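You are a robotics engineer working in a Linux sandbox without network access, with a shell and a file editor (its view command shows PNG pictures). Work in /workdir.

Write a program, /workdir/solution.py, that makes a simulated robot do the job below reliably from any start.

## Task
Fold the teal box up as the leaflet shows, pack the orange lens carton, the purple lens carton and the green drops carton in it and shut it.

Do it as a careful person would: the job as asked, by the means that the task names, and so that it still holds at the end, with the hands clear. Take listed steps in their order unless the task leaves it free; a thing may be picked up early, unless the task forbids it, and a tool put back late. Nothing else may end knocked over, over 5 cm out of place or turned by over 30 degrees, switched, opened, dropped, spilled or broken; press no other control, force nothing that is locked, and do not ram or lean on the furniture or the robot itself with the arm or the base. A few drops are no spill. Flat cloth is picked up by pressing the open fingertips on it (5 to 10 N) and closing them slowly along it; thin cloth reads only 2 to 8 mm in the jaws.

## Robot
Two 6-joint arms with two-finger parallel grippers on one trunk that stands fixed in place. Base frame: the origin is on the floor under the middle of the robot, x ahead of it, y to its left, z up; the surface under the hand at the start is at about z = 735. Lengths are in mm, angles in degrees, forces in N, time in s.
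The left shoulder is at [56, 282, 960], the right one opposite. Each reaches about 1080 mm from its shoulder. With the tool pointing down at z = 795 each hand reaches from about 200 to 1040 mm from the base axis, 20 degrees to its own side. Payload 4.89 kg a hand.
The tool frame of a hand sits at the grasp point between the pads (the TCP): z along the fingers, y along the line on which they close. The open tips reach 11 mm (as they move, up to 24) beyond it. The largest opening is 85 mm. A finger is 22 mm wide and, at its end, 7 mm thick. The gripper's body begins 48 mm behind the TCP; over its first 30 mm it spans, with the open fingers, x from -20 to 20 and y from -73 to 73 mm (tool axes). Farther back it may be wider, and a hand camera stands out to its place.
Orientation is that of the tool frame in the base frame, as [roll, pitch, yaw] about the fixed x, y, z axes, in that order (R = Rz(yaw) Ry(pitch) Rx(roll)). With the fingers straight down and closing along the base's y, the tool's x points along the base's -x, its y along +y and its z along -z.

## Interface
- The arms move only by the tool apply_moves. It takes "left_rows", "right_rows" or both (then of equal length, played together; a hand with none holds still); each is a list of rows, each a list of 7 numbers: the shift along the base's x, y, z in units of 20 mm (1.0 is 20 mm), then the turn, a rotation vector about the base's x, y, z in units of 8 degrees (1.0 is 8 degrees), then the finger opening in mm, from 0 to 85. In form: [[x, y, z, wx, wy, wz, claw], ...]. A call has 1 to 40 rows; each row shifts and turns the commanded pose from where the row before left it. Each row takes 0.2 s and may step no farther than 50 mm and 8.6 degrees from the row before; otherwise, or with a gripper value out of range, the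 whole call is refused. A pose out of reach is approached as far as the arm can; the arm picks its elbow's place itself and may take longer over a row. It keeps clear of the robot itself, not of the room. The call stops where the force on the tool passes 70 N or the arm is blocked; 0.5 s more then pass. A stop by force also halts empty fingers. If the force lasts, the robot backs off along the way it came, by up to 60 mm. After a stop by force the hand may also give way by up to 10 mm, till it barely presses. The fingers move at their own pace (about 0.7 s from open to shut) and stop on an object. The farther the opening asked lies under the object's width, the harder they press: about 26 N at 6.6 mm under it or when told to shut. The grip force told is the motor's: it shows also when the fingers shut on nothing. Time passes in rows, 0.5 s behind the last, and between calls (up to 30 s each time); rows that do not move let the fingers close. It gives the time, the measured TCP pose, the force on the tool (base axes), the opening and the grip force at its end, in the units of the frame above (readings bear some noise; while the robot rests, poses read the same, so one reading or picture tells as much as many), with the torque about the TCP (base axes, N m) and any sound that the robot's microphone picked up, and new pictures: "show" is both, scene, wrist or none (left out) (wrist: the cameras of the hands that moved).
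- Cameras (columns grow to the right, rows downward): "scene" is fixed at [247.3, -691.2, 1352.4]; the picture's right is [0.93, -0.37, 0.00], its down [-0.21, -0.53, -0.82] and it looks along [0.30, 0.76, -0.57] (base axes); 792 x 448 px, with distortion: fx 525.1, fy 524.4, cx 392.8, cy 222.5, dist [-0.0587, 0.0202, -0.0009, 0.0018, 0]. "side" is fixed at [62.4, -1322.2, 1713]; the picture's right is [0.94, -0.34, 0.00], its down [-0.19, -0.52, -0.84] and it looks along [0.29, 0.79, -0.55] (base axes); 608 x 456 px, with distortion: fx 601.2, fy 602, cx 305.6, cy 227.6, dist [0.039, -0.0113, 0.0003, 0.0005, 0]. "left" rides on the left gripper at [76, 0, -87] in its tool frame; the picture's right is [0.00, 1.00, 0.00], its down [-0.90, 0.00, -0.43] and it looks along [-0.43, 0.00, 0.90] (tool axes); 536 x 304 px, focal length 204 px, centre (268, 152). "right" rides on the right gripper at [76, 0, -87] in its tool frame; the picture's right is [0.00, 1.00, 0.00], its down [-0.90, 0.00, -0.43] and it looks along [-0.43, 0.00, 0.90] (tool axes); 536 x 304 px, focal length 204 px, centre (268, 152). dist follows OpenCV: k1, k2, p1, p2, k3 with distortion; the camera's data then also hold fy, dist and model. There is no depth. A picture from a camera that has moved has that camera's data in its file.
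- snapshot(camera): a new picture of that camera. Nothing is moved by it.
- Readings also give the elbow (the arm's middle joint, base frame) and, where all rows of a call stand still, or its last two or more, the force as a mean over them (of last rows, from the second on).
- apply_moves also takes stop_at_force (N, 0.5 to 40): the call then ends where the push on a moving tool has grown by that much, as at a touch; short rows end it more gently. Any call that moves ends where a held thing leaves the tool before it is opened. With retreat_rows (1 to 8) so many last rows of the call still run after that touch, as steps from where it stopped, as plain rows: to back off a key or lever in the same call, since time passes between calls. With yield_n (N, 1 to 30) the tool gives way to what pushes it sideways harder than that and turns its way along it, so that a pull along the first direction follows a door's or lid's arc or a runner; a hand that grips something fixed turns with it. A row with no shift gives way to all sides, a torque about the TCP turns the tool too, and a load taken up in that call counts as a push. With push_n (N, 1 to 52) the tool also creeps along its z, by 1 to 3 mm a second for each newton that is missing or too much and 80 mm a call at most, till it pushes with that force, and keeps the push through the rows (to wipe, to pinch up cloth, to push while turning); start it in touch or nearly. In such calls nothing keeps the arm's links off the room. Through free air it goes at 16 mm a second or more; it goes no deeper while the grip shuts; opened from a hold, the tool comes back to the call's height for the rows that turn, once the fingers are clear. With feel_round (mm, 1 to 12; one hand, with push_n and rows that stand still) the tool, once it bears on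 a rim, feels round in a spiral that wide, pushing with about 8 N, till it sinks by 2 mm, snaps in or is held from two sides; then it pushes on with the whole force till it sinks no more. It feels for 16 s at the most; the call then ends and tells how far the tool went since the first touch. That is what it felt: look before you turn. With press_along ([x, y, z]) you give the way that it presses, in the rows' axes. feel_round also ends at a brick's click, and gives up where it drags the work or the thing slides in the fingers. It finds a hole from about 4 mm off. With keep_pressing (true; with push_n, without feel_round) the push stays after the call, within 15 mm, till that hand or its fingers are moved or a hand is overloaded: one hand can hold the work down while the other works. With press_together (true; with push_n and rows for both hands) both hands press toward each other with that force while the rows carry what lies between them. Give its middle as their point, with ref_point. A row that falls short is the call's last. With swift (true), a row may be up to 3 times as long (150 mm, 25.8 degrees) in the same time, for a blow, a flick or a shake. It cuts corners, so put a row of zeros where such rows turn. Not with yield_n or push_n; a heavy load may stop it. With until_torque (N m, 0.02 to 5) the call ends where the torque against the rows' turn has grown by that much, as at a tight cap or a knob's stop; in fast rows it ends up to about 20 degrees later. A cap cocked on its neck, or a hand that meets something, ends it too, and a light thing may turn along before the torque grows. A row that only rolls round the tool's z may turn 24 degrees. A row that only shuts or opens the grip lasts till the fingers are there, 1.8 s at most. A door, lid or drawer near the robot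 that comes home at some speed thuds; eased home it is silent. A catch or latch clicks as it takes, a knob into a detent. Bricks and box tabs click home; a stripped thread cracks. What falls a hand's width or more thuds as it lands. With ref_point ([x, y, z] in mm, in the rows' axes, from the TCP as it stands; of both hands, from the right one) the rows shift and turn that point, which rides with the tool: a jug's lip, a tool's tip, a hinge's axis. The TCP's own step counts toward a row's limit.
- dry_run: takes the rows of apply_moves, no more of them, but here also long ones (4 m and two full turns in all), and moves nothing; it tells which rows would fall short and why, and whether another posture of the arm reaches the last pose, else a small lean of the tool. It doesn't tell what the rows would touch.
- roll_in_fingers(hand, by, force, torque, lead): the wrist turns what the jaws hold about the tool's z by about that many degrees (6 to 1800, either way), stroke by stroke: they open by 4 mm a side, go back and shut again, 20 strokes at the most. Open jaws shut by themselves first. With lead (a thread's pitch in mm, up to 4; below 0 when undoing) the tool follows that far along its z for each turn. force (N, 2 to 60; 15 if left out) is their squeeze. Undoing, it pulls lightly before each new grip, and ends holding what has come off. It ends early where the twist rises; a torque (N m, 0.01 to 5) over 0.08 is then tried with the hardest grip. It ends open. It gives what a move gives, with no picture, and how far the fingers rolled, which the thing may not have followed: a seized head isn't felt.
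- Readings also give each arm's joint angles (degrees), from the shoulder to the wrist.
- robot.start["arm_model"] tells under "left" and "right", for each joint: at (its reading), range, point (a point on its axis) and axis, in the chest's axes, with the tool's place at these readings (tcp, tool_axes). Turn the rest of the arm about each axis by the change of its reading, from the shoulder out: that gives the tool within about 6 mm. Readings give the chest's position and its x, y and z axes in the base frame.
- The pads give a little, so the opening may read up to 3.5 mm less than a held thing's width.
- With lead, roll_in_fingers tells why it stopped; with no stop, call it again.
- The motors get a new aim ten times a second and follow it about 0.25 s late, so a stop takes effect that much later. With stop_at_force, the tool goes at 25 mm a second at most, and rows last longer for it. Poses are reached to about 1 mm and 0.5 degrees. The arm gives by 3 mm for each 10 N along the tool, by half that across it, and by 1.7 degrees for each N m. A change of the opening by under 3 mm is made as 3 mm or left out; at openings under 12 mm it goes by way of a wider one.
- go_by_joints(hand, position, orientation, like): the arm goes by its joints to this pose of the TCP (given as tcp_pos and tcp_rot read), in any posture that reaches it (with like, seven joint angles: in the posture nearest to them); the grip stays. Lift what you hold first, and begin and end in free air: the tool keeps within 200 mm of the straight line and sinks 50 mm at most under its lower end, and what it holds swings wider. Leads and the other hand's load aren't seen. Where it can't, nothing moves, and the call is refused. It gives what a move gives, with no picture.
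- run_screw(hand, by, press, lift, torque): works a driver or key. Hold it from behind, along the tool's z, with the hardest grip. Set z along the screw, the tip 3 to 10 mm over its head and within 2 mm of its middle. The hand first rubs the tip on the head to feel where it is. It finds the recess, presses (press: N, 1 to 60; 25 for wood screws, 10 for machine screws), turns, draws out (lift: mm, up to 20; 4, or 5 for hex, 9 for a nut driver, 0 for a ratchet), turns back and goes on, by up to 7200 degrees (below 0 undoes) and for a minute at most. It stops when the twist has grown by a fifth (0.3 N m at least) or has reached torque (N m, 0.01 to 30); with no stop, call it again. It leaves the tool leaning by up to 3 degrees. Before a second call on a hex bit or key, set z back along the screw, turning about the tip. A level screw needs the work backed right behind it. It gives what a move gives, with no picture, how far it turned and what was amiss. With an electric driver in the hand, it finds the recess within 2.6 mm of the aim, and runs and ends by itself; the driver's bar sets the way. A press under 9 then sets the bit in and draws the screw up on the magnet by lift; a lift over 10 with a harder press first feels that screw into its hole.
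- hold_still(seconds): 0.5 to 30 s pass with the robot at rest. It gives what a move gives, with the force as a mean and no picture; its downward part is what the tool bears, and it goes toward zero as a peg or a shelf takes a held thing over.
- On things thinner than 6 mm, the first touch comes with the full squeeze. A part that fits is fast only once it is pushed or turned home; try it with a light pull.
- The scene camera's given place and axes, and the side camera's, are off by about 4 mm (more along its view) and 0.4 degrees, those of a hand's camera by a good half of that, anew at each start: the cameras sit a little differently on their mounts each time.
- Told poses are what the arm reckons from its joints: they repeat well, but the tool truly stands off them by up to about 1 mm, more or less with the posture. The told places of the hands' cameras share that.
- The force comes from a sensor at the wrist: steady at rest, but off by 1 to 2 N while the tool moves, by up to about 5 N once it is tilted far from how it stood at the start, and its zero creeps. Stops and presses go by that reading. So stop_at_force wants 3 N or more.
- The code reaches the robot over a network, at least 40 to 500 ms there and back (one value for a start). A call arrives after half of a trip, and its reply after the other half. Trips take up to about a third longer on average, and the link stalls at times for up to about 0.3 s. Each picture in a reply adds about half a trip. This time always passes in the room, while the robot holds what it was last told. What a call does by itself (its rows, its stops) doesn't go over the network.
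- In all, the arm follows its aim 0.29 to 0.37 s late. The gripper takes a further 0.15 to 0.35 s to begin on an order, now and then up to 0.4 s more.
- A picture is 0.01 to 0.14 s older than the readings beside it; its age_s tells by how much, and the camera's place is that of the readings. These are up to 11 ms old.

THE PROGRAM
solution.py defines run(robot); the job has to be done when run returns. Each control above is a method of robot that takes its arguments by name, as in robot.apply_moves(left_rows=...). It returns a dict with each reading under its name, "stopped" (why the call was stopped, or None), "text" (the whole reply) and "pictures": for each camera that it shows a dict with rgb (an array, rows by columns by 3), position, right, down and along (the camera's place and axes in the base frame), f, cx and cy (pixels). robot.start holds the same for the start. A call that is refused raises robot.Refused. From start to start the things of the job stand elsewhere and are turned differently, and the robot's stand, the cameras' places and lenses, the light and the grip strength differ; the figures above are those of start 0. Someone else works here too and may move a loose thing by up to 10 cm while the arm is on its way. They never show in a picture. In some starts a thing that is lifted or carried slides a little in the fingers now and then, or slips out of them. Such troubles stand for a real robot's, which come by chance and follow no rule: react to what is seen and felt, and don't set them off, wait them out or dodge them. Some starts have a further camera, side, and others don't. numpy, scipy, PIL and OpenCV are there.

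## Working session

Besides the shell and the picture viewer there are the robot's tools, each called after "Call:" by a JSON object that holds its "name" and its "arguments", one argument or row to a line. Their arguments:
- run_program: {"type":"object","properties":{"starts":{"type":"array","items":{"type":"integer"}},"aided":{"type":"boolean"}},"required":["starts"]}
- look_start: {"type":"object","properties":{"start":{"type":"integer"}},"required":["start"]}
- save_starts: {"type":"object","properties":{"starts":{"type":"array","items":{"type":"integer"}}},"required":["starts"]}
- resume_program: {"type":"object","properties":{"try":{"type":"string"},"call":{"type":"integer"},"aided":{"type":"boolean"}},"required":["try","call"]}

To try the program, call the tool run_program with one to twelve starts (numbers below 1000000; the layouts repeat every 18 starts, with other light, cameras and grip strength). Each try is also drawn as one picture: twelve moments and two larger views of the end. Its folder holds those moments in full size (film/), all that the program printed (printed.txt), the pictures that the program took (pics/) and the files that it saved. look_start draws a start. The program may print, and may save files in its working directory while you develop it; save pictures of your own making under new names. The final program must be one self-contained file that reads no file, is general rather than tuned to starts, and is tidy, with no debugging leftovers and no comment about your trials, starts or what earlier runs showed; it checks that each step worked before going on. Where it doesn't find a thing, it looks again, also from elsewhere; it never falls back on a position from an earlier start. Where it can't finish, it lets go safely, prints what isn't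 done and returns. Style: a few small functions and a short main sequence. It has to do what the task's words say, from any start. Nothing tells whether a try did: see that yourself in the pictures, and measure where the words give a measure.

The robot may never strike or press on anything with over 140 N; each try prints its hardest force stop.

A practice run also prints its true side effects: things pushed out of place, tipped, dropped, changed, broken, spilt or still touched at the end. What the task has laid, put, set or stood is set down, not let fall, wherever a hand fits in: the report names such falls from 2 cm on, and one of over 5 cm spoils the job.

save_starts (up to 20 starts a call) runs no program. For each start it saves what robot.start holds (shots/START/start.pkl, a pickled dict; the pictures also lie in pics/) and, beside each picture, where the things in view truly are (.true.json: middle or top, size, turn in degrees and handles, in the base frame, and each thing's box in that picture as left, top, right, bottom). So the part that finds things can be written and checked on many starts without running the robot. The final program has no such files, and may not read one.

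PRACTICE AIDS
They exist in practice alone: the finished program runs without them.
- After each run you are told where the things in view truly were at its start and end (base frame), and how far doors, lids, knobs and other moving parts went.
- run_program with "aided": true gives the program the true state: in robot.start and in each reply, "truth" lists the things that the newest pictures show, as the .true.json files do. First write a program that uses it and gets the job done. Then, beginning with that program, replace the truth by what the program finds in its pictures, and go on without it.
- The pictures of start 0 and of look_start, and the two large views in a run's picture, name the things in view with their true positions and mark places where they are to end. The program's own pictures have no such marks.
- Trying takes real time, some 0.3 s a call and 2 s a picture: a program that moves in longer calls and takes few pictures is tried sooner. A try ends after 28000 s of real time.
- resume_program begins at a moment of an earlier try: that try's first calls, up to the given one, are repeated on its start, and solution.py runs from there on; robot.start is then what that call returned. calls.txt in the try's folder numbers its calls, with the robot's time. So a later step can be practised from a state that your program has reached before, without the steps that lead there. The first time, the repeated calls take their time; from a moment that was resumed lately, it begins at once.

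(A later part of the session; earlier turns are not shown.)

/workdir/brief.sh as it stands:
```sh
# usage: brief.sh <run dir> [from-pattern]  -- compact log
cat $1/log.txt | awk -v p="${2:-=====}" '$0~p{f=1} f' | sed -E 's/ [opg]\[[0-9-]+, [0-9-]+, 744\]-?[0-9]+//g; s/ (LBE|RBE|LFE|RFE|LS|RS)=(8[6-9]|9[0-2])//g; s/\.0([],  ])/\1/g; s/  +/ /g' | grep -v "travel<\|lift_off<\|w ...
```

Call:
{"name": "run_program", "arguments": {
  "starts": [18,21,26,30,25,35],
  "aided": true
}}

```text
start 18: the program ran to its end; ended at 1150 s after 399 calls; force stops 0; side effects: none; picture: runs/046_start18/film.png
truly, at the start (base frame, mm): teal box middle [433.0, 164.0, 736.0], turned -35.0 degrees; orange lens carton middle [409.0, -90.0, 744.0], turned 121.0 degrees; teal box inside top [434.0, 166.0, 738.0], turned -35.0 degrees; purple lens carton middle [400.0, -223.0, 744.0], turned -96.0 degrees; green drops carton middle [565.0, -49.0, 744.0], turned 175.0 degrees; teal box right lid wing middle [631.0, 289.0, 736.0], turned to 0.0 degrees (shut 90.0, open 0.0); teal box lid flap middle [608.0, 419.0, 736.0], turned to 0.0 degrees (shut 90.0, open 0.0); teal box lid middle [553.0, 338.0, 736.0], turned to 0.0 degrees (shut 90.0, open 0.0); box leaflet middle [831.0, 111.0, 868.0], turned -73.0 degrees; teal box right back ear middle [578.0, 194.0, 736.0], turned to 0.0 degrees (shut 90.0, open 0.0); teal box back wall middle [494.0, 253.0, 736.0], turned to -0.0 degrees (shut 90.0, open 0.0); teal box left lid wing middle [478.0, 394.0, 736.0], turned to 0.0 degrees (shut 90.0, open 0.0); teal box left back ear middle [409.0, 311.0, 736.0], turned to 0.0 degrees (shut 90.0, open 0.0); teal box right side middle [518.0, 106.0, 736.0], turned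 to -0.0 degrees (shut 90.0, open 0.0); teal box right front ear middle [456.0, 17.0, 736.0], turned to -0.0 degrees (shut 90.0, open 0.0)
truly, at the end (base frame, mm): teal box middle [445.0, -18.0, 736.0], turned 0.0 degrees; orange lens carton middle [488.0, -35.0, 747.0], turned 89.0 degrees; teal box inside top [445.0, -16.0, 738.0], turned 0.0 degrees; purple lens carton middle [429.0, -35.0, 747.0], turned -90.0 degrees; green drops carton middle [446.0, 36.0, 747.0], turned 0.0 degrees; teal box wall top middle [445.0, -97.0, 789.0], turned to 90.9 degrees (shut 90.0, open 0.0); teal box right front ear middle [493.0, -97.0, 763.0], turned to 89.6 degrees (shut 90.0, open 0.0); teal box front wall middle [445.0, -100.0, 763.0], turned to 89.5 degrees (shut 90.0, open 0.0); teal box lid flap middle [445.0, -88.0, 767.0], turned to 87.1 degrees (shut 90.0, open 0.0); teal box inner wall middle [445.0, -93.0, 763.0], turned to 88.3 degrees (shut 90.0, open 0.0); teal box right back ear middle [493.0, 60.0, 763.0], turned to 89.5 degrees (shut 90.0, open 0.0); box leaflet middle [831.0, 111.0, 868.0], turned -73.0 degrees; teal box back wall middle [446.0, 65.0, 763.0], turned to 87.6 degrees (shut 90.0, open 0.0); teal box left front ear middle [398.0, -96.0, 763.0], turned to 89.6 degrees (shut 90.0, open 0.0); teal box right lid wing middle [517.0, -15.0, 769.0], turned to 89.8 degrees (shut 90.0, open 0.0); teal box right side middle [522.0, -18.0, 763.0], turned to 89.4 degrees (shut 90.0, open 0.0)
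truly, parts that move: teal box right lid wing turns from 90 (shut) to 0 (open) degrees: 0 at the start, 0 to 160.8 on the way, 89.8 at the end; teal box lid flap turns from 90 (shut) to 0 (open) degrees: 0 at the start, 0 to 104.1 on the way, 87.1 at the end; teal box lid turns from 90 (shut) to 0 (open) degrees: 0 at the start, -1.1 to 92.6 on the way, 92.6 at the end; teal box right back ear turns from 90 (shut) to 0 (open) degrees: 0 at the start, -26.9 to 150.8 on the way, 89.5 at the end; teal box back wall turns from 90 (shut) to 0 (open) degrees: -0 at the start, -1 to 90.5 on the way, 87.6 at the end; teal box left lid wing turns from 90 (shut) to 0 (open) degrees: 0 at the start, 0 to 160.2 on the way, 93.8 at the end; teal box left back ear turns from 90 (shut) to 0 (open) degrees: 0 at the start, -22.1 to 151.2 on the way, 89.5 at the end; teal box right side turns from 90 (shut) to 0 (open) degrees: -0 at the start, -0 to 146.1 on the way, 89.4 at the end
Could not pack the orange lens carton: the orange lens carton slipped
done

start 21: the program ran to its end; ended at 1364 s after 404 calls; force stops 0; side effects: none; picture: runs/046_start21/film.png
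truly, at the start (base frame, mm): teal box middle [398.0, 132.0, 736.0], turned -25.0 degrees; orange lens carton middle [508.0, -350.0, 744.0], turned -9.0 degrees; teal box inside top [398.0, 133.0, 738.0], turned -25.0 degrees; purple lens carton middle [551.0, -198.0, 744.0], turned -6.0 degrees; green drops carton middle [312.0, -253.0, 744.0], turned -93.0 degrees; box leaflet middle [754.0, 122.0, 868.0], turned -86.0 degrees; teal box right back ear middle [536.0, 186.0, 736.0], turned to 0.0 degrees (shut 90.0, open 0.0); teal box right side middle [491.0, 89.0, 736.0], turned to -0.0 degrees (shut 90.0, open 0.0); teal box back wall middle [443.0, 230.0, 736.0], turned to -0.0 degrees (shut 90.0, open 0.0); teal box right front ear middle [447.0, -9.0, 736.0], turned to -0.0 degrees (shut 90.0, open 0.0); teal box right lid wing middle [571.0, 288.0, 736.0], turned to 0.0 degrees (shut 90.0, open 0.0); teal box lid middle [485.0, 324.0, 736.0], turned to 0.0 degrees (shut 90.0, open 0.0); teal box front wall middle [353.0, 33.0, 736.0], turned to -0.0 degrees (shut 90.0, open 0.0); teal box wall top middle [340.0, 6.0, 736.0], turned to -0.0 degrees (shut 90.0, open 0.0); teal box left back ear middle [349.0, 272.0, 736.0], turned to 0.0 degrees (shut 90.0, open 0.0); teal box left side middle [304.0, 174.0, 736.0], turned to -0.0 degrees (shut 90.0, open 0.0)
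truly, at the end (base frame, mm): teal box middle [417.0, -21.0, 736.0], turned -1.0 degrees; orange lens carton middle [507.0, -351.0, 744.0], turned -10.0 degrees; teal box inside top [417.0, -20.0, 738.0], turned -1.0 degrees; purple lens carton middle [686.0, -230.0, 744.0], turned 91.0 degrees; green drops carton middle [301.0, -399.0, 744.0], turned 91.0 degrees; teal box lid flap middle [423.0, 220.0, 887.0], turned to 54.0 degrees (shut 90.0, open 0.0); teal box lid middle [421.0, 161.0, 818.0], turned to 0.1 degrees (shut 90.0, open 0.0); teal box right lid wing middle [493.0, 149.0, 836.0], turned to 90.1 degrees (shut 90.0, open 0.0); teal box left lid wing middle [351.0, 153.0, 836.0], turned to 94.6 degrees (shut 90.0, open 0.0)
truly, parts that move: teal box right back ear turns from 90 (shut) to 0 (open) degrees: 0 at the start, -23.9 to 151 on the way, 88.7 at the end; teal box right side turns from 90 (shut) to 0 (open) degrees: -0 at the start, -0 to 145.1 on the way, 89.4 at the end; teal box back wall turns from 90 (shut) to 0 (open) degrees: -0 at the start, -0.6 to 87 on the way, 38.7 at the end; teal box right front ear turns from 90 (shut) to 0 (open) degrees: -0 at the start, -23.9 to 151 on the way, 89.6 at the end; teal box right lid wing turns from 90 (shut) to 0 (open) degrees: 0 at the start, 0 to 161.2 on the way, 90.1 at the end; teal box lid turns from 90 (shut) to 0 (open) degrees: 0 at the start, -0.6 to 1.9 on the way, 0.1 at the end; teal box front wall turns from 90 (shut) to 0 (open) degrees: -0 at the start, -0 to 90.5 on the way, 89.5 at the end; teal box wall top turns from 90 (shut) to 0 (open) degrees: -0 at the start, -0 to 89.4 on the way, 86.1 at the end
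Could not make room for the box: the left hand cannot get there
Could not pack the green drops carton: the left hand cannot get there
Could not pack the green drops carton: the left hand cannot get there
Could not pack the green drops carton: the left hand cannot get there
Could not pack the green drops carton: the left hand cannot get there
Could not pack the green drops carton: the left hand cannot get there
Not done: pack the green drops carton

start 26: the program ran to its end; ended at 994 s after 339 calls; force stops 0; side effects: none; picture: runs/046_start26/film.png
truly, at the start (base frame, mm): teal box middle [421.0, 273.0, 736.0], turned 11.0 degrees; orange lens carton middle [353.0, 0.0, 744.0], turned -80.0 degrees; teal box inside top [420.0, 274.0, 738.0], turned 11.0 degrees; purple lens carton middle [476.0, -10.0, 744.0], turned -34.0 degrees; green drops carton middle [481.0, -116.0, 744.0], turned 47.0 degrees; box leaflet middle [756.0, 395.0, 868.0], turned -80.0 degrees; teal box right back ear middle [501.0, 398.0, 736.0], turned to 0.0 degrees (shut 90.0, open 0.0); teal box right side middle [522.0, 293.0, 736.0], turned to -0.0 degrees (shut 90.0, open 0.0); teal box right lid wing middle [469.0, 501.0, 736.0], turned to 0.0 degrees (shut 90.0, open 0.0); teal box back wall middle [399.0, 379.0, 736.0], turned to -0.0 degrees (shut 90.0, open 0.0); teal box inner wall middle [454.0, 108.0, 736.0], turned to -0.0 degrees (shut 90.0, open 0.0); teal box right front ear middle [543.0, 187.0, 736.0], turned to -0.0 degrees (shut 90.0, open 0.0); teal box wall top middle [448.0, 137.0, 736.0], turned to -0.0 degrees (shut 90.0, open 0.0); teal box lid middle [379.0, 480.0, 736.0], turned to 0.0 degrees (shut 90.0, open 0.0); teal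 box front wall middle [442.0, 167.0, 736.0], turned to -0.0 degrees (shut 90.0, open 0.0); teal box left back ear middle [299.0, 358.0, 736.0], turned to 0.0 degrees (shut 90.0, open 0.0)
truly, at the end (base frame, mm): teal box middle [453.0, -62.0, 737.0], turned -1.0 degrees; orange lens carton middle [715.0, 21.0, 744.0], turned 90.0 degrees; teal box inside top [453.0, -61.0, 738.0], turned -1.0 degrees; purple lens carton middle [716.0, -220.0, 744.0], turned 90.0 degrees; green drops carton middle [715.0, -100.0, 744.0], turned 90.0 degrees; box leaflet middle [756.0, 395.0, 868.0], turned -80.0 degrees; teal box lid flap middle [459.0, 247.0, 737.0], turned to 0.0 degrees (shut 90.0, open 0.0); teal box wall top middle [450.0, -176.0, 782.0], turned to 39.0 degrees (shut 90.0, open 0.0); teal box inner wall middle [451.0, -151.0, 792.0], turned to 73.3 degrees (shut 90.0, open 0.0); teal box front wall middle [451.0, -160.0, 758.0], turned to 52.5 degrees (shut 90.0, open 0.0)
truly, parts that move: teal box right back ear turns from 90 (shut) to 0 (open) degrees: 0 at the start, -23.8 to 0.3 on the way, -8.3 at the end; teal box right side turns from 90 (shut) to 0 (open) degrees: -0 at the start, -0 to 145 on the way, 85.3 at the end; teal box right lid wing turns from 90 (shut) to 0 (open) degrees: 0 at the start, 0 to 0 on the way, 0 at the end; teal box back wall turns from 90 (shut) to 0 (open) degrees: -0 at the start, -0.6 to 1 on the way, -0.1 at the end; teal box inner wall turns from 90 (shut) to 0 (open) degrees: -0 at the start, -0 to 124.5 on the way, 73.3 at the end; teal box right front ear turns from 90 (shut) to 0 (open) degrees: -0 at the start, -23.8 to 151.2 on the way, 86.9 at the end; teal box wall top turns from 90 (shut) to 0 (open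) degrees: -0 at the start, -0 to 69.5 on the way, 39 at the end; teal box lid turns from 90 (shut) to 0 (open) degrees: 0 at the start, -0.7 to 0.4 on the way, 0.1 at the end
Could not roll the front wall over and lock it: its tabs did not catch
Could not roll the front wall over and lock it: its tabs did not catch
Could not roll the front wall over and lock it: its tabs did not catch
Could not roll the front wall over and lock it: its tabs did not catch
Could not roll the front wall over and lock it: its tabs did not catch
Not done: roll the front wall over and lock it

start 30: the program ran to its end; ended at 1063 s after 375 calls; force stops 0; side effects: none; picture: runs/046_start30/film.png
truly, at the start (base frame, mm): teal box middle [605.0, 62.0, 736.0], turned 3.0 degrees; orange lens carton middle [423.0, -286.0, 744.0], turned 70.0 degrees; teal box inside top [605.0, 64.0, 738.0], turned 3.0 degrees; purple lens carton middle [370.0, -64.0, 744.0], turned -173.0 degrees; green drops carton middle [571.0, -217.0, 744.0], turned 127.0 degrees; teal box right side middle [708.0, 68.0, 736.0], turned to -0.0 degrees (shut 90.0, open 0.0); teal box back wall middle [598.0, 170.0, 736.0], turned to -0.0 degrees (shut 90.0, open 0.0); teal box right back ear middle [701.0, 175.0, 736.0], turned to 0.0 degrees (shut 90.0, open 0.0); teal box front wall middle [611.0, -46.0, 736.0], turned to -0.0 degrees (shut 90.0, open 0.0); teal box left side middle [502.0, 56.0, 736.0], turned to -0.0 degrees (shut 90.0, open 0.0); teal box right front ear middle [714.0, -40.0, 736.0], turned to -0.0 degrees (shut 90.0, open 0.0); box leaflet middle [884.0, 166.0, 868.0], turned -102.0 degrees; teal box wall top middle [613.0, -76.0, 736.0], turned to -0.0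 degrees (shut 90.0, open 0.0); teal box left back ear middle [496.0, 163.0, 736.0], turned to 0.0 degrees (shut 90.0, open 0.0); teal box left front ear middle [508.0, -51.0, 736.0], turned to -0.0 degrees (shut 90.0, open 0.0); teal box inner wall middle [614.0, -106.0, 736.0], turned to -0.0 degrees (shut 90.0, open 0.0)
truly, at the end (base frame, mm): teal box middle [495.0, -24.0, 736.0], turned -2.0 degrees; orange lens carton middle [539.0, -45.0, 747.0], turned 87.0 degrees; teal box inside top [495.0, -22.0, 738.0], turned -2.0 degrees; purple lens carton middle [477.0, -39.0, 747.0], turned 88.0 degrees; green drops carton middle [496.0, 30.0, 747.0], turned 177.0 degrees; teal box wall top middle [492.0, -102.0, 790.0], turned to 87.1 degrees (shut 90.0, open 0.0); teal box right front ear middle [540.0, -104.0, 763.0], turned to 89.6 degrees (shut 90.0, open 0.0); teal box front wall middle [492.0, -106.0, 763.0], turned to 89.5 degrees (shut 90.0, open 0.0); teal box lid flap middle [493.0, -94.0, 767.0], turned to 87.1 degrees (shut 90.0, open 0.0); teal box inner wall middle [493.0, -99.0, 764.0], turned to 92.1 degrees (shut 90.0, open 0.0); teal box left front ear middle [445.0, -101.0, 763.0], turned to 89.6 degrees (shut 90.0, open 0.0); teal box right back ear middle [545.0, 53.0, 763.0], turned to 89.6 degrees (shut 90.0, open 0.0); teal box back wall middle [498.0, 59.0, 763.0], turned to 87.7 degrees (shut 90.0, open 0.0); teal box lid middle [495.0, -17.0, 789.0], turned to 92.7 degrees (shut 90.0, open 0.0); teal box right lid wing middle [567.0, -23.0, 769.0], turned to 90.3 degrees (shut 90.0, open 0.0); teal box right side middle [572.0, -27.0, 763.0], turned to 89.3 degrees (shut 90.0, open 0.0)
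truly, parts that move: teal box right side turns from 90 (shut) to 0 (open) degrees: -0 at the start, -0 to 145.2 on the way, 89.3 at the end; teal box back wall turns from 90 (shut) to 0 (open) degrees: -0 at the start, -1.5 to 90.5 on the way, 87.7 at the end; teal box right back ear turns from 90 (shut) to 0 (open) degrees: 0 at the start, -24.2 to 150.3 on the way, 89.6 at the end; teal box front wall turns from 90 (shut) to 0 (open) degrees: -0 at the start, -0.1 to 90.5 on the way, 89.5 at the end; teal box left side turns from 90 (shut) to 0 (open) degrees: -0 at the start, -0 to 143.5 on the way, 89.3 at the end; teal box right front ear turns from 90 (shut) to 0 (open) degrees: -0 at the start, -24.3 to 151.1 on the way, 89.6 at the end; teal box wall top turns from 90 (shut) to 0 (open) degrees: -0 at the start, -0 to 88.5 on the way, 87.1 at the end; teal box left back ear turns from 90 (shut) to 0 (open) degrees: 0 at the start, -19.7 to 151.5 on the way, 89.6 at the end
Could not fold one wing of the lid: the left hand cannot get there
done

start 25: the program ran to its end; ended at 1060 s after 384 calls; force stops 0; side effects: none; picture: runs/046_start25/film.png
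truly, at the start (base frame, mm): teal box middle [463.0, 311.0, 736.0], turned -36.0 degrees; orange lens carton middle [362.0, -137.0, 744.0], turned 171.0 degrees; teal box inside top [464.0, 312.0, 738.0], turned -36.0 degrees; purple lens carton middle [380.0, -44.0, 744.0], turned -19.0 degrees; green drops carton middle [532.0, -165.0, 744.0], turned -131.0 degrees; teal box right back ear middle [609.0, 338.0, 736.0], turned to 0.0 degrees (shut 90.0, open 0.0); teal box right lid wing middle [663.0, 432.0, 736.0], turned to 0.0 degrees (shut 90.0, open 0.0); box leaflet middle [829.0, 178.0, 868.0], turned -78.0 degrees; teal box back wall middle [526.0, 399.0, 736.0], turned to -0.0 degrees (shut 90.0, open 0.0); teal box lid middle [586.0, 483.0, 736.0], turned to 0.0 degrees (shut 90.0, open 0.0); teal box right side middle [547.0, 251.0, 736.0], turned to -0.0 degrees (shut 90.0, open 0.0); teal box lid flap middle [643.0, 563.0, 736.0], turned to 0.0 degrees (shut 90.0, open 0.0); teal box left lid wing middle [513.0, 539.0, 736.0], turned to 0.0 degrees (shut 90.0, open 0.0); teal box left back ear middle [442.0, 458.0, 736.0], turned to 0.0 degrees (shut 90.0, open 0.0); teal box right front ear middle [484.0, 164.0, 736.0], turned to -0.0 degrees (shut 90.0, open 0.0); teal box left side middle [379.0, 371.0, 736.0], turned to -0.0 degrees (shut 90.0, open 0.0)
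truly, at the end (base frame, mm): teal box middle [468.0, -20.0, 736.0], turned 1.0 degrees; orange lens carton middle [511.0, -38.0, 747.0], turned -91.0 degrees; teal box inside top [468.0, -18.0, 738.0], turned 1.0 degrees; purple lens carton middle [451.0, -39.0, 747.0], turned 90.0 degrees; green drops carton middle [466.0, 34.0, 747.0], turned -180.0 degrees; teal box wall top middle [469.0, -98.0, 790.0], turned to 87.5 degrees (shut 90.0, open 0.0); box leaflet middle [829.0, 178.0, 868.0], turned -78.0 degrees; teal box front wall middle [469.0, -101.0, 763.0], turned to 89.5 degrees (shut 90.0, open 0.0); teal box inner wall middle [469.0, -94.0, 764.0], turned to 91.7 degrees (shut 90.0, open 0.0); teal box lid flap middle [469.0, -90.0, 766.0], turned to 86.8 degrees (shut 90.0, open 0.0); teal box right back ear middle [514.0, 59.0, 763.0], turned to 89.5 degrees (shut 90.0, open 0.0); teal box left front ear middle [421.0, -99.0, 763.0], turned to 89.6 degrees (shut 90.0, open 0.0); teal box back wall middle [467.0, 63.0, 763.0], turned to 87.7 degrees (shut 90.0, open 0.0); teal box right lid wing middle [540.0, -15.0, 768.0], turned to 90.2 degrees (shut 90.0, open 0.0); teal box right side middle [545.0, -19.0, 763.0], turned to 89.4 degrees (shut 90.0, open 0.0); teal box lid middle [468.0, -13.0, 789.0], turned to 93.0 degrees (shut 90.0, open 0.0)
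truly, parts that move: teal box right back ear turns from 90 (shut) to 0 (open) degrees: 0 at the start, -27.9 to 150.8 on the way, 89.5 at the end; teal box right lid wing turns from 90 (shut) to 0 (open) degrees: 0 at the start, 0 to 161.3 on the way, 90.2 at the end; teal box back wall turns from 90 (shut) to 0 (open) degrees: -0 at the start, -0.5 to 90.5 on the way, 87.7 at the end; teal box lid turns from 90 (shut) to 0 (open) degrees: 0 at the start, -0.5 to 93 on the way, 93 at the end; teal box right side turns from 90 (shut) to 0 (open) degrees: -0 at the start, -0 to 147 on the way, 89.4 at the end; teal box lid flap turns from 90 (shut) to 0 (open) degrees: 0 at the start, 0 to 101.3 on the way, 86.8 at the end; teal box left lid wing turns from 90 (shut) to 0 (open) degrees: 0 at the start, 0 to 160.3 on the way, 93.8 at the end; teal box left back ear turns from 90 (shut) to 0 (open) degrees: 0 at the start, -20.4 to 151.4 on the way, 89.5 at the end
Could not pack the green drops carton: the green drops carton slipped
done

start 35: the program ran to its end; ended at 1151 s after 398 calls; force stops 0; side effects: none; picture: runs/046_start35/film.png
truly, at the start (base frame, mm): teal box middle [743.0, 220.0, 736.0], turned -174.0 degrees; orange lens carton middle [625.0, -198.0, 744.0], turned 32.0 degrees; teal box inside top [743.0, 219.0, 738.0], turned -174.0 degrees; purple lens carton middle [807.0, -258.0, 744.0], turned -165.0 degrees; green drops carton middle [599.0, -75.0, 744.0], turned -170.0 degrees; teal box right side middle [640.0, 210.0, 736.0], turned to -0.0 degrees (shut 90.0, open 0.0); teal box right back ear middle [652.0, 103.0, 736.0], turned to 0.0 degrees (shut 90.0, open 0.0); teal box right front ear middle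 [629.0, 317.0, 736.0], turned to -0.0 degrees (shut 90.0, open 0.0); teal box lid flap middle [776.0, -87.0, 736.0], turned to 0.0 degrees (shut 90.0, open 0.0); teal box right lid wing middle [674.0, -3.0, 736.0], turned to 0.0 degrees (shut 90.0, open 0.0); teal box back wall middle [754.0, 113.0, 736.0], turned to -0.0 degrees (shut 90.0, open 0.0); teal box front wall middle [732.0, 328.0, 736.0], turned to -0.0 degrees (shut 90.0, open 0.0); teal box wall top middle [729.0, 358.0, 736.0], turned to -0.0 degrees (shut 90.0, open 0.0); teal box inner wall middle [725.0, 387.0, 736.0], turned to -0.0 degrees (shut 90.0, open 0.0); teal box lid middle [765.0, 10.0, 736.0], turned to 0.0 degrees (shut 90.0, open 0.0); teal box left side middle [846.0, 231.0, 736.0], turned to -0.0 degrees (shut 90.0, open 0.0)
truly, at the end (base frame, mm): teal box middle [726.0, 93.0, 736.0], turned -179.0 degrees; orange lens carton middle [683.0, 109.0, 747.0], turned 90.0 degrees; teal box inside top [726.0, 91.0, 738.0], turned -179.0 degrees; purple lens carton middle [743.0, 110.0, 747.0], turned 91.0 degrees; green drops carton middle [727.0, 39.0, 747.0], turned -179.0 degrees; teal box wall top middle [725.0, 171.0, 790.0], turned to 88.9 degrees (shut 90.0, open 0.0); teal box front wall middle [725.0, 174.0, 763.0], turned to 89.5 degrees (shut 90.0, open 0.0); teal box lid flap middle [725.0, 163.0, 767.0], turned to 87.0 degrees (shut 90.0, open 0.0); teal box inner wall middle [725.0, 167.0, 763.0], turned to 90.3 degrees (shut 90.0, open 0.0); teal box right lid wing middle [654.0, 87.0, 769.0], turned to 89.8 degrees (shut 90.0, open 0.0); teal box right side middle [649.0, 91.0, 763.0], turned to 89.3 degrees (shut 90.0, open 0.0); teal box lid middle [726.0, 85.0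, 789.0], turned to 92.7 degrees (shut 90.0, open 0.0); teal box left front ear middle [772.0, 172.0, 763.0], turned to 89.6 degrees (shut 90.0, open 0.0); teal box left lid wing middle [797.0, 90.0, 769.0], turned to 92.4 degrees (shut 90.0, open 0.0); teal box right back ear middle [680.0, 13.0, 763.0], turned to 89.5 degrees (shut 90.0, open 0.0); teal box left side middle [803.0, 94.0, 763.0], turned to 89.8 degrees (shut 90.0, open 0.0)
truly, parts that move: teal box right side turns from 90 (shut) to 0 (open) degrees: -0 at the start, -0 to 145.3 on the way, 89.3 at the end; teal box right back ear turns from 90 (shut) to 0 (open) degrees: 0 at the start, -24.6 to 150.6 on the way, 89.5 at the end; teal box right front ear turns from 90 (shut) to 0 (open) degrees: -0 at the start, -24.6 to 150.8 on the way, 89.6 at the end; teal box lid flap turns from 90 (shut) to 0 (open) degrees: 0 at the start, 0 to 102.5 on the way, 87 at the end; teal box right lid wing turns from 90 (shut) to 0 (open) degrees: 0 at the start, 0 to 158.5 on the way, 89.8 at the end; teal box back wall turns from 90 (shut) to 0 (open) degrees: -0 at the start, -1.8 to 90.5 on the way, 87.6 at the end; teal box front wall turns from 90 (shut) to 0 (open) degrees: -0 at the start, -0 to 90.5 on the way, 89.5 at the end; teal box wall top turns from 90 (shut) to 0 (open) degrees: -0 at the start, -0 to 90.2 on the way, 88.9 at the end
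Could not pack the purple lens carton: the purple lens carton slipped
done
```

```bash
cd /workdir; for s in 21 30; do echo "# $s"; grep -n "###" -B3 runs/046_start$s/log.txt | cut -c1-210 | head -14; done; for s in 18 25 35; do echo "# $s";  grep -n "slipped" -B8 -A3 runs/046_start$s/log.txt | sed -E 's/ [A-Z]+=[-0-9]+//g' | cut -c1-190; done
```

```text
# 21
27-19 t62 carry:678 l[ 134.6 -516.2  106.2] F[-0.3 -0.1 -0.3] g40.9 e32.2 
28-      choose_parking [ 685. -260.   90.] 0.0s
29-20 t68 travel<rest:490 l[-120.5  377.7  292.8] F[-0.2 -0.4  0. ] g84.7 e32.9 
30:### Could not make room for the box: the left hand cannot get there
--
356-302 t924 touch<pick:659 l[-103.4 -379.8   40.6] F[-0.7 -0.1 -0.1] g53.9 e33.9  left hand out of reach, approached as far as the arm can: row 1 (row 1: the arm would meet the other arm; short by 9.0 mm and 0
357-303 t926 travel<rest:490 r[  39.9 -500.5  259.8] F[-0.2 -0.3  0.1] g85.3 e0.8 
358-304 t930 travel<pick:650 l[-103.2 -379.9  143.8] F[-0.7 -0.8 -0.5] g84.7 e33.9 
359:### Could not pack the green drops carton: the left hand cannot get there
--
391-326 t1032 touch<pick:659 l[-104.7 -380.3   41.9] F[-0.2 -0.   0.5] g53.9 e35.2  left hand out of reach, approached as far as the arm can: row 1 (row 1: the arm would meet the other arm; short by 9.0 mm and 
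392-327 t1034 travel<rest:490 r[  38.6 -501.6  259.8] F[-0.8  0.6  0.3] g85.3 e0.6 
393-328 t1038 travel<pick:650 l[-104.7 -380.   145.2] F[-0.4 -0.2 -0.2] g84.7 e35.3 
394:### Could not pack the green drops carton: the left hand cannot get there
# 30
244-208 t609 fold_over:786 l[ 46.3 229.6  37.2] F[-0.6  0.6  0.6] g14.5 e14.7 
245-209 t611 fold_over:787 l[ 58.  229.5 106.9] F[-0.   0.2  0.2] g14.5 e15.0 
246-210 t613 travel<locate:595 l[-14.3 273.4 152.9] F[ 0.3  0.2 -1. ] g85.1 e14.4 
247:### Could not fold one wing of the lid: the left hand cannot get there
--
441-374 t1063 travel<stand_clear:1002 r[  95.6 -266.1  319.4] F[-0.3 -0.   0.3] g85.1 e1.0 
442-===== end 374
443-375 SNAP scene [495.0, -24.0, 736.0] -2.0 BW=88 FW=90 IW=92 LFE=90 LID=93 LF=87 RBE=90 RFE=90 RLW=90 RS=89 WT=87 o[539, -45, 747]87 p[477, -39, 747]88 g[496, 30, 747]177
444:### done
# 18
376-      carton o [ 414.3 -388.7  270. ] 0.90
377-321 t948 pick:658 r[ -31.1 -369.3   35.2] F[ 0.2 -0.2  0.7] g62.4 e0.3 
378-322 t950 touch<pick:659 r[ -31.2 -369.3    8.5] F[-0.1  0.   0.6] g62.4 e0.9 
379-323 t952 grip<pick:660 r[ -31.1 -369.3    4.9] F[-0.2 -0.3  0.5] g43.6/11 e1.1 
380-324 t956 travel<carry:670 r[  -5.7 -167.4   63.3] F[-0.2  0.5  0.1] g40.4 e152.9 LEFT
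381-325 t960 travel<carry:670 r[ 12.3 -16.3  75.2] F[-0.1 -0.2  0.3] g40.4 e0.4 
382-326 SNAP right [444.0, -20.0, 736.0] 0.0 o[432, -232, 744]-10 p[535, -387, 744]-90 g[444, 34, 747]0
383-      carton o None 0.00
384:### Could not pack the orange lens carton: the orange lens carton slipped
385-327 t962 travel<rest:490 l[ -3.1 544.4 259.9] F[-0.  -0.1 -0.7] g85.2 e0.5 
386-328 t964 grip<withdraw:552 r[ 12.2 -16.3  76. ] F[-0.4 -0.2  0.3] g46.4 e0.1 
387-329 t966 withdraw:553 r[ 12.2 -16.4 136.3] F[-0.3 -0.2  0.2] g46.4 e0.4 
# 25
340-      carton g [ 737.  -121.3  269.6] 0.81
341-288 t829 pick:658 r[ 268.3 -103.6   35.8] F[-0.5  0.7 -0.1] g54.4 e0.9 
342-289 t831 touch<pick:659 r[ 267.8 -102.9    7.1] F[0. 1. 0.] g54.4 e0.6 
343-290 t833 grip<pick:660 r[ 267.8 -103.     4.1] F[0.2 1.2 0.1] g35.5/9 e0.5 
344-291 t835 travel<carry:670 r[234.4 -83.9  34.7] F[-0.1  0.5 -0.2] g32.3 e274.5 LEFT
345-292 t839 travel<carry:670 r[-0.3 53.2 75.8] F[-0.4 -0.3 -0.5] g32.3 e0.8 
346-293 SNAP right [467.0, -20.0, 736.0] 1.0 o[395, -393, 744]-90 p[515, -390, 744]90 g[737, -122, 744]-90
347-      carton g [406.2  35.1   2.5] 0.02
348:### Could not pack the green drops carton: the green drops carton slipped
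349-294 t841 travel<rest:490 l[-23.2 545.7 260. ] F[0.3 0.9 0.4] g84.8 e0.7 
350-295 t843 grip<withdraw:552 r[-0.3 53.1 76.4] F[-0.6  0.1 -0.7] g38.4 e0.1 
351-296 t845 withdraw:553 r[ -0.2  53.  135.9] F[-0.2  0.8 -1. ] g38.4 e0.5 
# 35
400-      carton p [ 790.3 -406.3  270.1] 0.91
401-340 t988 pick:658 r[-56.7 500.3  35.6] F[-1.   0.1 -0.5] g61.9 e0.8 
402-341 t990 touch<pick:659 r[-56.7 500.4   8.1] F[-0.7  0.2 -0.3] g61.9 e0.8 
403-342 t992 grip<pick:660 r[-56.7 500.3   4.6] F[-0.6  0.1  0. ] g43.7/14 e0.8 
404-343 t994 travel<carry:670 r[-45.5 350.8 136.2] F[-1.2  0.2 -0.8] g39.9 e372.9 LEFT
405-344 t999 travel<carry:670 r[-16.2 -16.3  75.3] F[-0.7  0.  -0.6] g39.9 e0.9 
406-345 SNAP right [725.0, 93.0, 736.0] -179.0 o[683, 109, 747]90 p[781, -310, 744]-57 g[726, 40, 747]-179
407-      carton p None 0.00
408:### Could not pack the purple lens carton: the purple lens carton slipped
409-346 t1001 travel<rest:490 l[ 277.2 -436.9  259.9] F[-0.2  0.1 -0.2] g85.1 e0.6 
410-347 t1003 grip<withdraw:552 r[-16.2 -16.3  76.3] F[-1.  -0.2 -0.8] g46.0 e0.0 
411-348 t1005 withdraw:553 r[-16.2 -16.5 136.1] F[-1.4  0.1 -1.1] g46.0 e0.3 
```

```bash
cd /workdir; bash brief.sh runs/046_start26 '===== 1 ' 200 | grep -v "swing_ear\|fold_over\|lift_edge\|wait" | head -64
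```

```text
===== 1 fold up one side state 110
116 SNAP right [440, -67, 736] 0 
 fit_box [441.2 -67.1 0.1] q0.98 1.4s
127 SNAP right [440, -68, 736] 0 RBE=-9 RFE=-9 RS=85
 fit_box [441.2 -67.4 0.1] q0.90 ('side', 1)=86 0.8s
===== 2 fold up the other side state 127
134 SNAP right [441, -67, 736] 0 RBE=-9 RFE=-9 RS=85
 fit_box [441.4 -67.1 0.1] q0.82 1.1s
145 SNAP right [442, -68, 736] 1 LBE=-7 LFE=-8 LS=84 RBE=-9 RFE=-9 RS=85
 fit_box [443. -67.4 0.3] q0.73 ('side', -1)=86.2 1.5s
===== 3 fold in the front ears state 145
152 SNAP right [442, -67, 736] 1 LBE=-7 LFE=-7 LS=84 RBE=-9 RFE=-9 RS=85
 fit_box [442.7 -67.3 0.2] q0.78 1.1s
===== 4 lift the front wall state 166
173 SNAP right [443, -68, 736] 1 LBE=-7 LS=85 RBE=-8 RS=85
 fit_box [443.6 -67.8 0.3] q0.88 1.4s
180 SNAP right [443, -67, 736] 1 IW=33 LBE=-7 LS=85 RBE=-8 RS=85
 fit_box [444.4 -66.7 0.2] q0.91 inner=32.6 front=1.3 1.4s
===== 5 roll the front wall over and lock it state 180
182 t550 roll_front:858 r[-18.6 -76.7 69.7] F[ 0.7 -3.2 1.6] g49.3 e1.6 
183 t551 roll_front:858 r[-18.9 -64.6 56.1] F[ 1.2 -3.8 2.6] g49.6 e1.8 
184 t556 roll_front:861 r[-18.4 -69. 27.4] F[-0.6 1.5 9.1] g29.9/6 e3.9 
185 t558 roll_front:862 r[-18.3 -69.2 21.2] F[ 1.1 0.8 -0.3] g29.2/3 e14.2 LEFT
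186 t560 roll_front:862 r[-19.3 -69.2 7.1] F[1. 0.5 1.8] g28.9 e0.7 
187 t564 squeeze:848 r[-19.9 -79. 4.9] F[ 1.2 2.9 -0.6] g9.2/40 e2.3 
188 t567 squeeze:848 r[-20.1 -79. 6.7] F[-1.2 -1.8 -0.3] g9.2/22 e0.9 
190 t571 lock_front:877 l[ 49.6 -77.7 76. ] F[-3.5 2.8 1.7] g0.0/33 e0.9 
191 t573 touch<lock_front:878 l[ 49.9 -77.9 64.6] F[-2.9 1.7 2.7] g0.0/33 e14.7 TOUCH
192 t575 press<lock_front:879 l[ 50.9 -78.7 61.7] F[-7.7 1.9 28.5] g0.0/33 e3.4 
193 t579 lock_front:881 r[-20.4 -78.7 77.5] F[-0.1 0. -0.6] g24.5 e0.6 
197 SNAP right [443, -61, 736] 1 FW=52 IW=73 LBE=-7 LS=85 RBE=-8 WT=38
### Could not roll the front wall over and lock it: its tabs did not catch
204 t607 survey:565 l[ -2. 592.1 353.9] F[-0. -0.2 0.5] g85.3 e0.8 | r[ -6.4 -458.7 354.8] F[-0. -0.1 -0.5] g85.3 e0.3 
205 t610 survey:567 l[ -4.3 319.1 340.7] F[-0.3 0.8 0.6] g85.3 e0.9 | r[ -7.4 -185.5 340.5] F[ 0.6 -0.5 0. ] g85.3 e0.5 
206 SNAP left [443, -61, 736] 1 FW=52 IW=73 LS=85 RS=85 WT=38
207 SNAP right [443, -61, 736] 1 FW=52 IW=73 LS=85 RS=85 WT=38
208 t613 survey:567 l[233.5 318. 351.6] F[-0.1 0.4 0.2] g85.3 e1.2 | r[ 231.3 -186.5 353. ] F[ 0.1 -0.3 -0.4] g85.3 e0.6 
209 SNAP left [443, -61, 736] 1 FW=52 IW=73 RBE=-8 RS=85 WT=38
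210 SNAP right [443, -61, 736] 1 FW=52 IW=73 RBE=-8 RS=85 WT=38
 fit_box [446. -61. 1.] q0.79 4.0s
216 SNAP right [444, -61, 736] 1 FW=52 IW=73 LBE=-7 LS=85 RBE=-8 RS=85 WT=38
 fit_box [444.7 -62.5 0.4] q0.85 inner=74.1 front=52.6 2.2s
218 t649 roll_front:855 r[-19.7 -44.6 55.1] F[ 0.2 -4.7 1.2] g85.3 e1.1 
219 t654 roll_front:861 r[-20.2 -69.5 24.5] F[0.1 0.7 1.2] g28.6 e0.8 
220 t656 roll_front:862 r[-20.1 -69.5 6.7] F[0.2 1.1 0. ] g28.6 e0.5 
221 t661 squeeze:848 r[-19.8 -76.4 6.9] F[ 1.6 9.4 -0.1] g9.2/43 e2.3 
222 t663 squeeze:848 r[-20.1 -77.4 7.2] F[ 0.9 4. -1.1] g10.5 e0.9 
224 t668 lock_front:877 l[ 50. -77.5 76.9] F[-3.2 3.2 1. ] g0.0/35 e1 
225 t670 touch<lock_front:878 l[ 50.5 -77.6 64.2] F[-3.4 3.6 2.4] g0.0/35 e14.2 TOUCH
226 t672 press<lock_front:879 l[ 50.5 -77.6 61.2] F[-8.9 3.6 29.8] g0.0/35 e3.4 
227 t676 lock_front:881 r[-19.4 -78.4 78.1] F[ 0.1 -0.3 -0.3] g24.5 e0.5 
231 SNAP right [446, -63, 736] 0 FW=52 IW=73 LBE=-7 RBE=-8 WT=39
### Could not roll the front wall over and lock it: its tabs did not catch
238 t703 survey:565 l[ -0.7 587.3 354.3] F[0. 0.7 0.2] g84.7 e0.4 | r[ -8.3 -462.6 354.1] F[-0.5 -0.7 -0.4] g85.3 e0.6 
239 t706 survey:567 l[ -4.7 314.6 340.5] F[-0.5 1. 0.8] g84.7 e0.2 | r[ -7.9 -189.2 340.7] F[ 0.5 -0.9 0.6] g85.3 e0.4 
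240 SNAP left [446, -63, 736] 0 FW=52 IW=73 LS=85 RS=85 WT=39
241 SNAP right [446, -63, 736] 0 FW=52 IW=73 LS=85 RS=85 WT=39
242 t709 survey:567 l[233.9 313.5 352.4] F[-0.3 0.4 0.2] g84.7 e0.8 | r[ 230.4 -191.1 352.5] F[-0.2 0.1 -0.1] g85.3 e0.5 
243 SNAP left [446, -63, 736] 0 FW=52 IW=73 RBE=-8 RS=85 WT=39
244 SNAP right [446, -63, 736] 0 FW=52 IW=73 RBE=-8 RS=85 WT=39
 fit_box [448.3 -62.5 0.4] q0.81 4.3s
250 SNAP right [446, -63, 736] 0 FW=52 IW=73 LBE=-7 LS=85 RBE=-8 RS=85 WT=39
 fit_box [447. -63.1 -0.3] q0.86 inner=73.5 front=51.7 2.0s
252 t745 roll_front:855 r[-19.5 -44.6 54.8] F[-1.7 -4.8 0.6] g85.3 e1.1 
```

```bash
cd /workdir; awk '/===== 8/{f=1} f' runs/046_start30/log.txt | head -19 | cut -c1-260 | sed -E 's/ [A-Z]+=[-0-9]+//g'; echo; sed -n 18,27p runs/046_start21/log.txt | cut -c1-420; echo; for d in runs/04[46]*; do echo "$d $(awk '/===== 3/{exit} /SNAP/{l=$0} END{print l}' $d/log.txt | grep -o '[LR]S=[0-9]*\|[LR][BF]E=[-0-9]*' | tr '\n' ' ') $(grep -o "('side', -\?1)=[0-9.]*" $d/log.txt | tr '\n' ' ')  | $(grep -h 'press<fold_over' $d/log.txt | grep -o '\] F.*g1' | tr '\n' ' ')"; done
```

```text
===== 8 fold one wing of the lid state 193
194 t567 travel<secure:736 l[  0.  273.9 153.1] F[-0.3 -0.4 -0.8] g85.1 e0.5 
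195 t569 lift_off<pin:725 r[ -1.4 -79.3  77.1] F[ 0.1 -0.2  0.1] g0.0/20 e10.1 
196 t572 travel<pin:725 r[-30.5 215.   69.8] F[ 0.5 -0.8  0.9] g0.0/20 e0.7 
197 t576 touch<pin:726 r[-29.5 215.4   5.3] F[ 0.7 -0.4  2.1] g0.0/20 e8.8 TOUCH
198 t578 press<pin:728 r[-29.6 215.6   4.5] F[-7.1 -4.  40.3] g0.0/20 e1.1 
199 t581 travel<locate:595 l[  1.1 273.8 152.2] F[ 0.  -0.2 -0.8] g85.1 e1.1 
200 SNAP left [491.0, -26.0, 737.0] -2.0 o[436, -391, 744]90 p[555, -391, 744]-90 g[755, -216, 744]-91
      fit_box [490.3 -24.5  -1.8] q0.99  1.3s
201 t586 travel<lift_edge:760 l[ 99.  230.2   8.6] F[-0.1 -0.1 -0.9] g50.4 e0.8 
202 t588 touch<lift_edge:761 l[ 99.6 230.6   3.9] F[0.4 0.1 0. ] g50.4 e6.7 TOUCH
203 t590 lift_edge:762 l[ 88.6 229.8   6. ] F[2.1 0.3 2.9] g50.8 e2.2 
204 t592 lift_edge:764 l[ 71.4 230.   15.4] F[-0.1  0.2 -0.8] g50.4 e14.4 
205 t596 lift_edge:766 l[ 29.  229.9  36.8] F[ 0.4  0.4 -0.5] g50.4 e14.3 
206 t600 fold_over:779 l[ 20.6 229.5  15.2] F[0.1 0.6 1. ] g14.5 e14.3 
207 wait l[ 20.5 229.5  15.2] F[-0.   0.6  1.3] g14.5 e14.4 | r[-28.2 212.9   4.5] F[-5.2 -3.2 40.1] g0.0/20 e1.2
208 t609 fold_over:786 l[ 46.3 229.6  37.2] F[-0.6  0.6  0.6] g14.5 e14.7 
209 t611 fold_over:787 l[ 58.  229.5 106.9] F[-0.   0.2  0.2] g14.5 e15.0 
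210 t613 travel<locate:595 l[-14.3 273.4 152.9] F[ 0.3  0.2 -1. ] g85.1 e14.4 

11 t43 pick:658 l[  88.5 -387.2   34.9] F[0.2 0.1 0.3] g54.5 e0.3 
12 t45 touch<pick:659 l[  88.7 -387.1    7.4] F[-0.1 -0.4  0.4] g54.5 e0.5 
13 t47 grip<pick:660 l[  88.7 -387.1    4.6] F[ 0.1 -0.4  0.5] g35.7/14 e0.7 
14 t54 travel<carry:670 l[ 134.7 -516.3   35.8] F[-0.3  0.1 -0.3] g35.7/15 e0.7 
15 SNAP left [398.0, 132.0, 736.0] -25.0  o[508, -350, 744]-9 p[551, -198, 744]-6 g[301, -399, 775]90
      carton g [ 300.3 -395.6   90. ] 0.90
16 t56 carry:675 l[ 134.6 -516.4   35.7] F[-0.2  0.2 -0.4] g35.7/15 e0.6 
17 t57 touch<carry:676 l[ 134.7 -516.3   35.7] F[-0.4  0.  -0.5] g35.7/14 e32.4  left hand out of reach, approached as far as the arm can: row 1 (row 1: the arm would meet the other arm; short by 5.0 mm and 0.0 degrees)
18 t60 grip<carry:677 l[ 134.7 -516.3   36.4] F[-0.3 -0.  -0.2] g40.9 e32.4 
19 t62 carry:678 l[ 134.6 -516.2  106.2] F[-0.3 -0.1 -0.3] g40.9 e32.2 

runs/044_start1 LBE=-8 LFE=-8 LS=85 RBE=-8 RFE=-8 RS=85  ('side', 1)=86.3 ('side', -1)=85.7   | ] F[ 7.2 -0.5  7.8] g1 ] F[-6.4  0.1  8. ] g1 
runs/044_start15 LBE=-8 LFE=-8 LS=85 RBE=-10 RFE=-10 RS=85  ('side', 1)=87.0 ('side', -1)=85.9   | ] F[7.1 0.6 7.7] g1 ] F[-6.4 -1.6  7.5] g1 
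runs/044_start17 LBE=-5 LFE=-5 LS=84 RBE=-6 RFE=-6 RS=84  ('side', 1)=85.0 ('side', -1)=85.3   | ] F[ 6.3 -1.9  8.3] g1 ] F[-7.7  1.2  7.7] g1 
runs/044_start7    | 
runs/046_start18 LBE=-8 LFE=-8 LS=85 RBE=-10 RFE=-10 RS=86  ('side', 1)=87.3 ('side', -1)=85.7   | ] F[ 7.9 -1.4  7.1] g1 ] F[-6.9 -2.   7.8] g1 
runs/046_start21 LBE=-7 LFE=-7 LS=84 RBE=-9 RFE=-9 RS=85  ('side', 1)=86.6 ('side', -1)=85.9   | ] F[ 7.8 -1.1  7.2] g1 ] F[-5.4 -2.7  8.7] g1 
runs/046_start25 LBE=-6 LFE=-6 LS=84 RBE=-12 RFE=-12 RS=86  ('side', 1)=87.8 ('side', -1)=85.4   | ] F[7.5 0.3 7.9] g1 ] F[-6.7  1.6  6.9] g1 
runs/046_start26 LBE=-7 LFE=-8 LS=84 RBE=-9 RFE=-9 RS=85  ('side', 1)=86.0 ('side', -1)=86.2   | ] F[ 7.9 -3.2  7.3] g1 ] F[-5.  -2.   8.8] g1 
runs/046_start30 LBE=-6 LFE=-6 LS=84 RBE=-9 RFE=-9 RS=85  ('side', 1)=86.3 ('side', -1)=85.3   | ] F[7.6 0.  7.5] g1 ] F[-4.9 -0.3  9.2] g1 
runs/046_start35 LBE=-10 LFE=-10 LS=86 RBE=-9 RFE=-9 RS=85  ('side', 1)=86.4 ('side', -1)=87.7   | ] F[ 8.7 -1.9  5.7] g1 ] F[-10.5  -0.4   5.2] g1 
```

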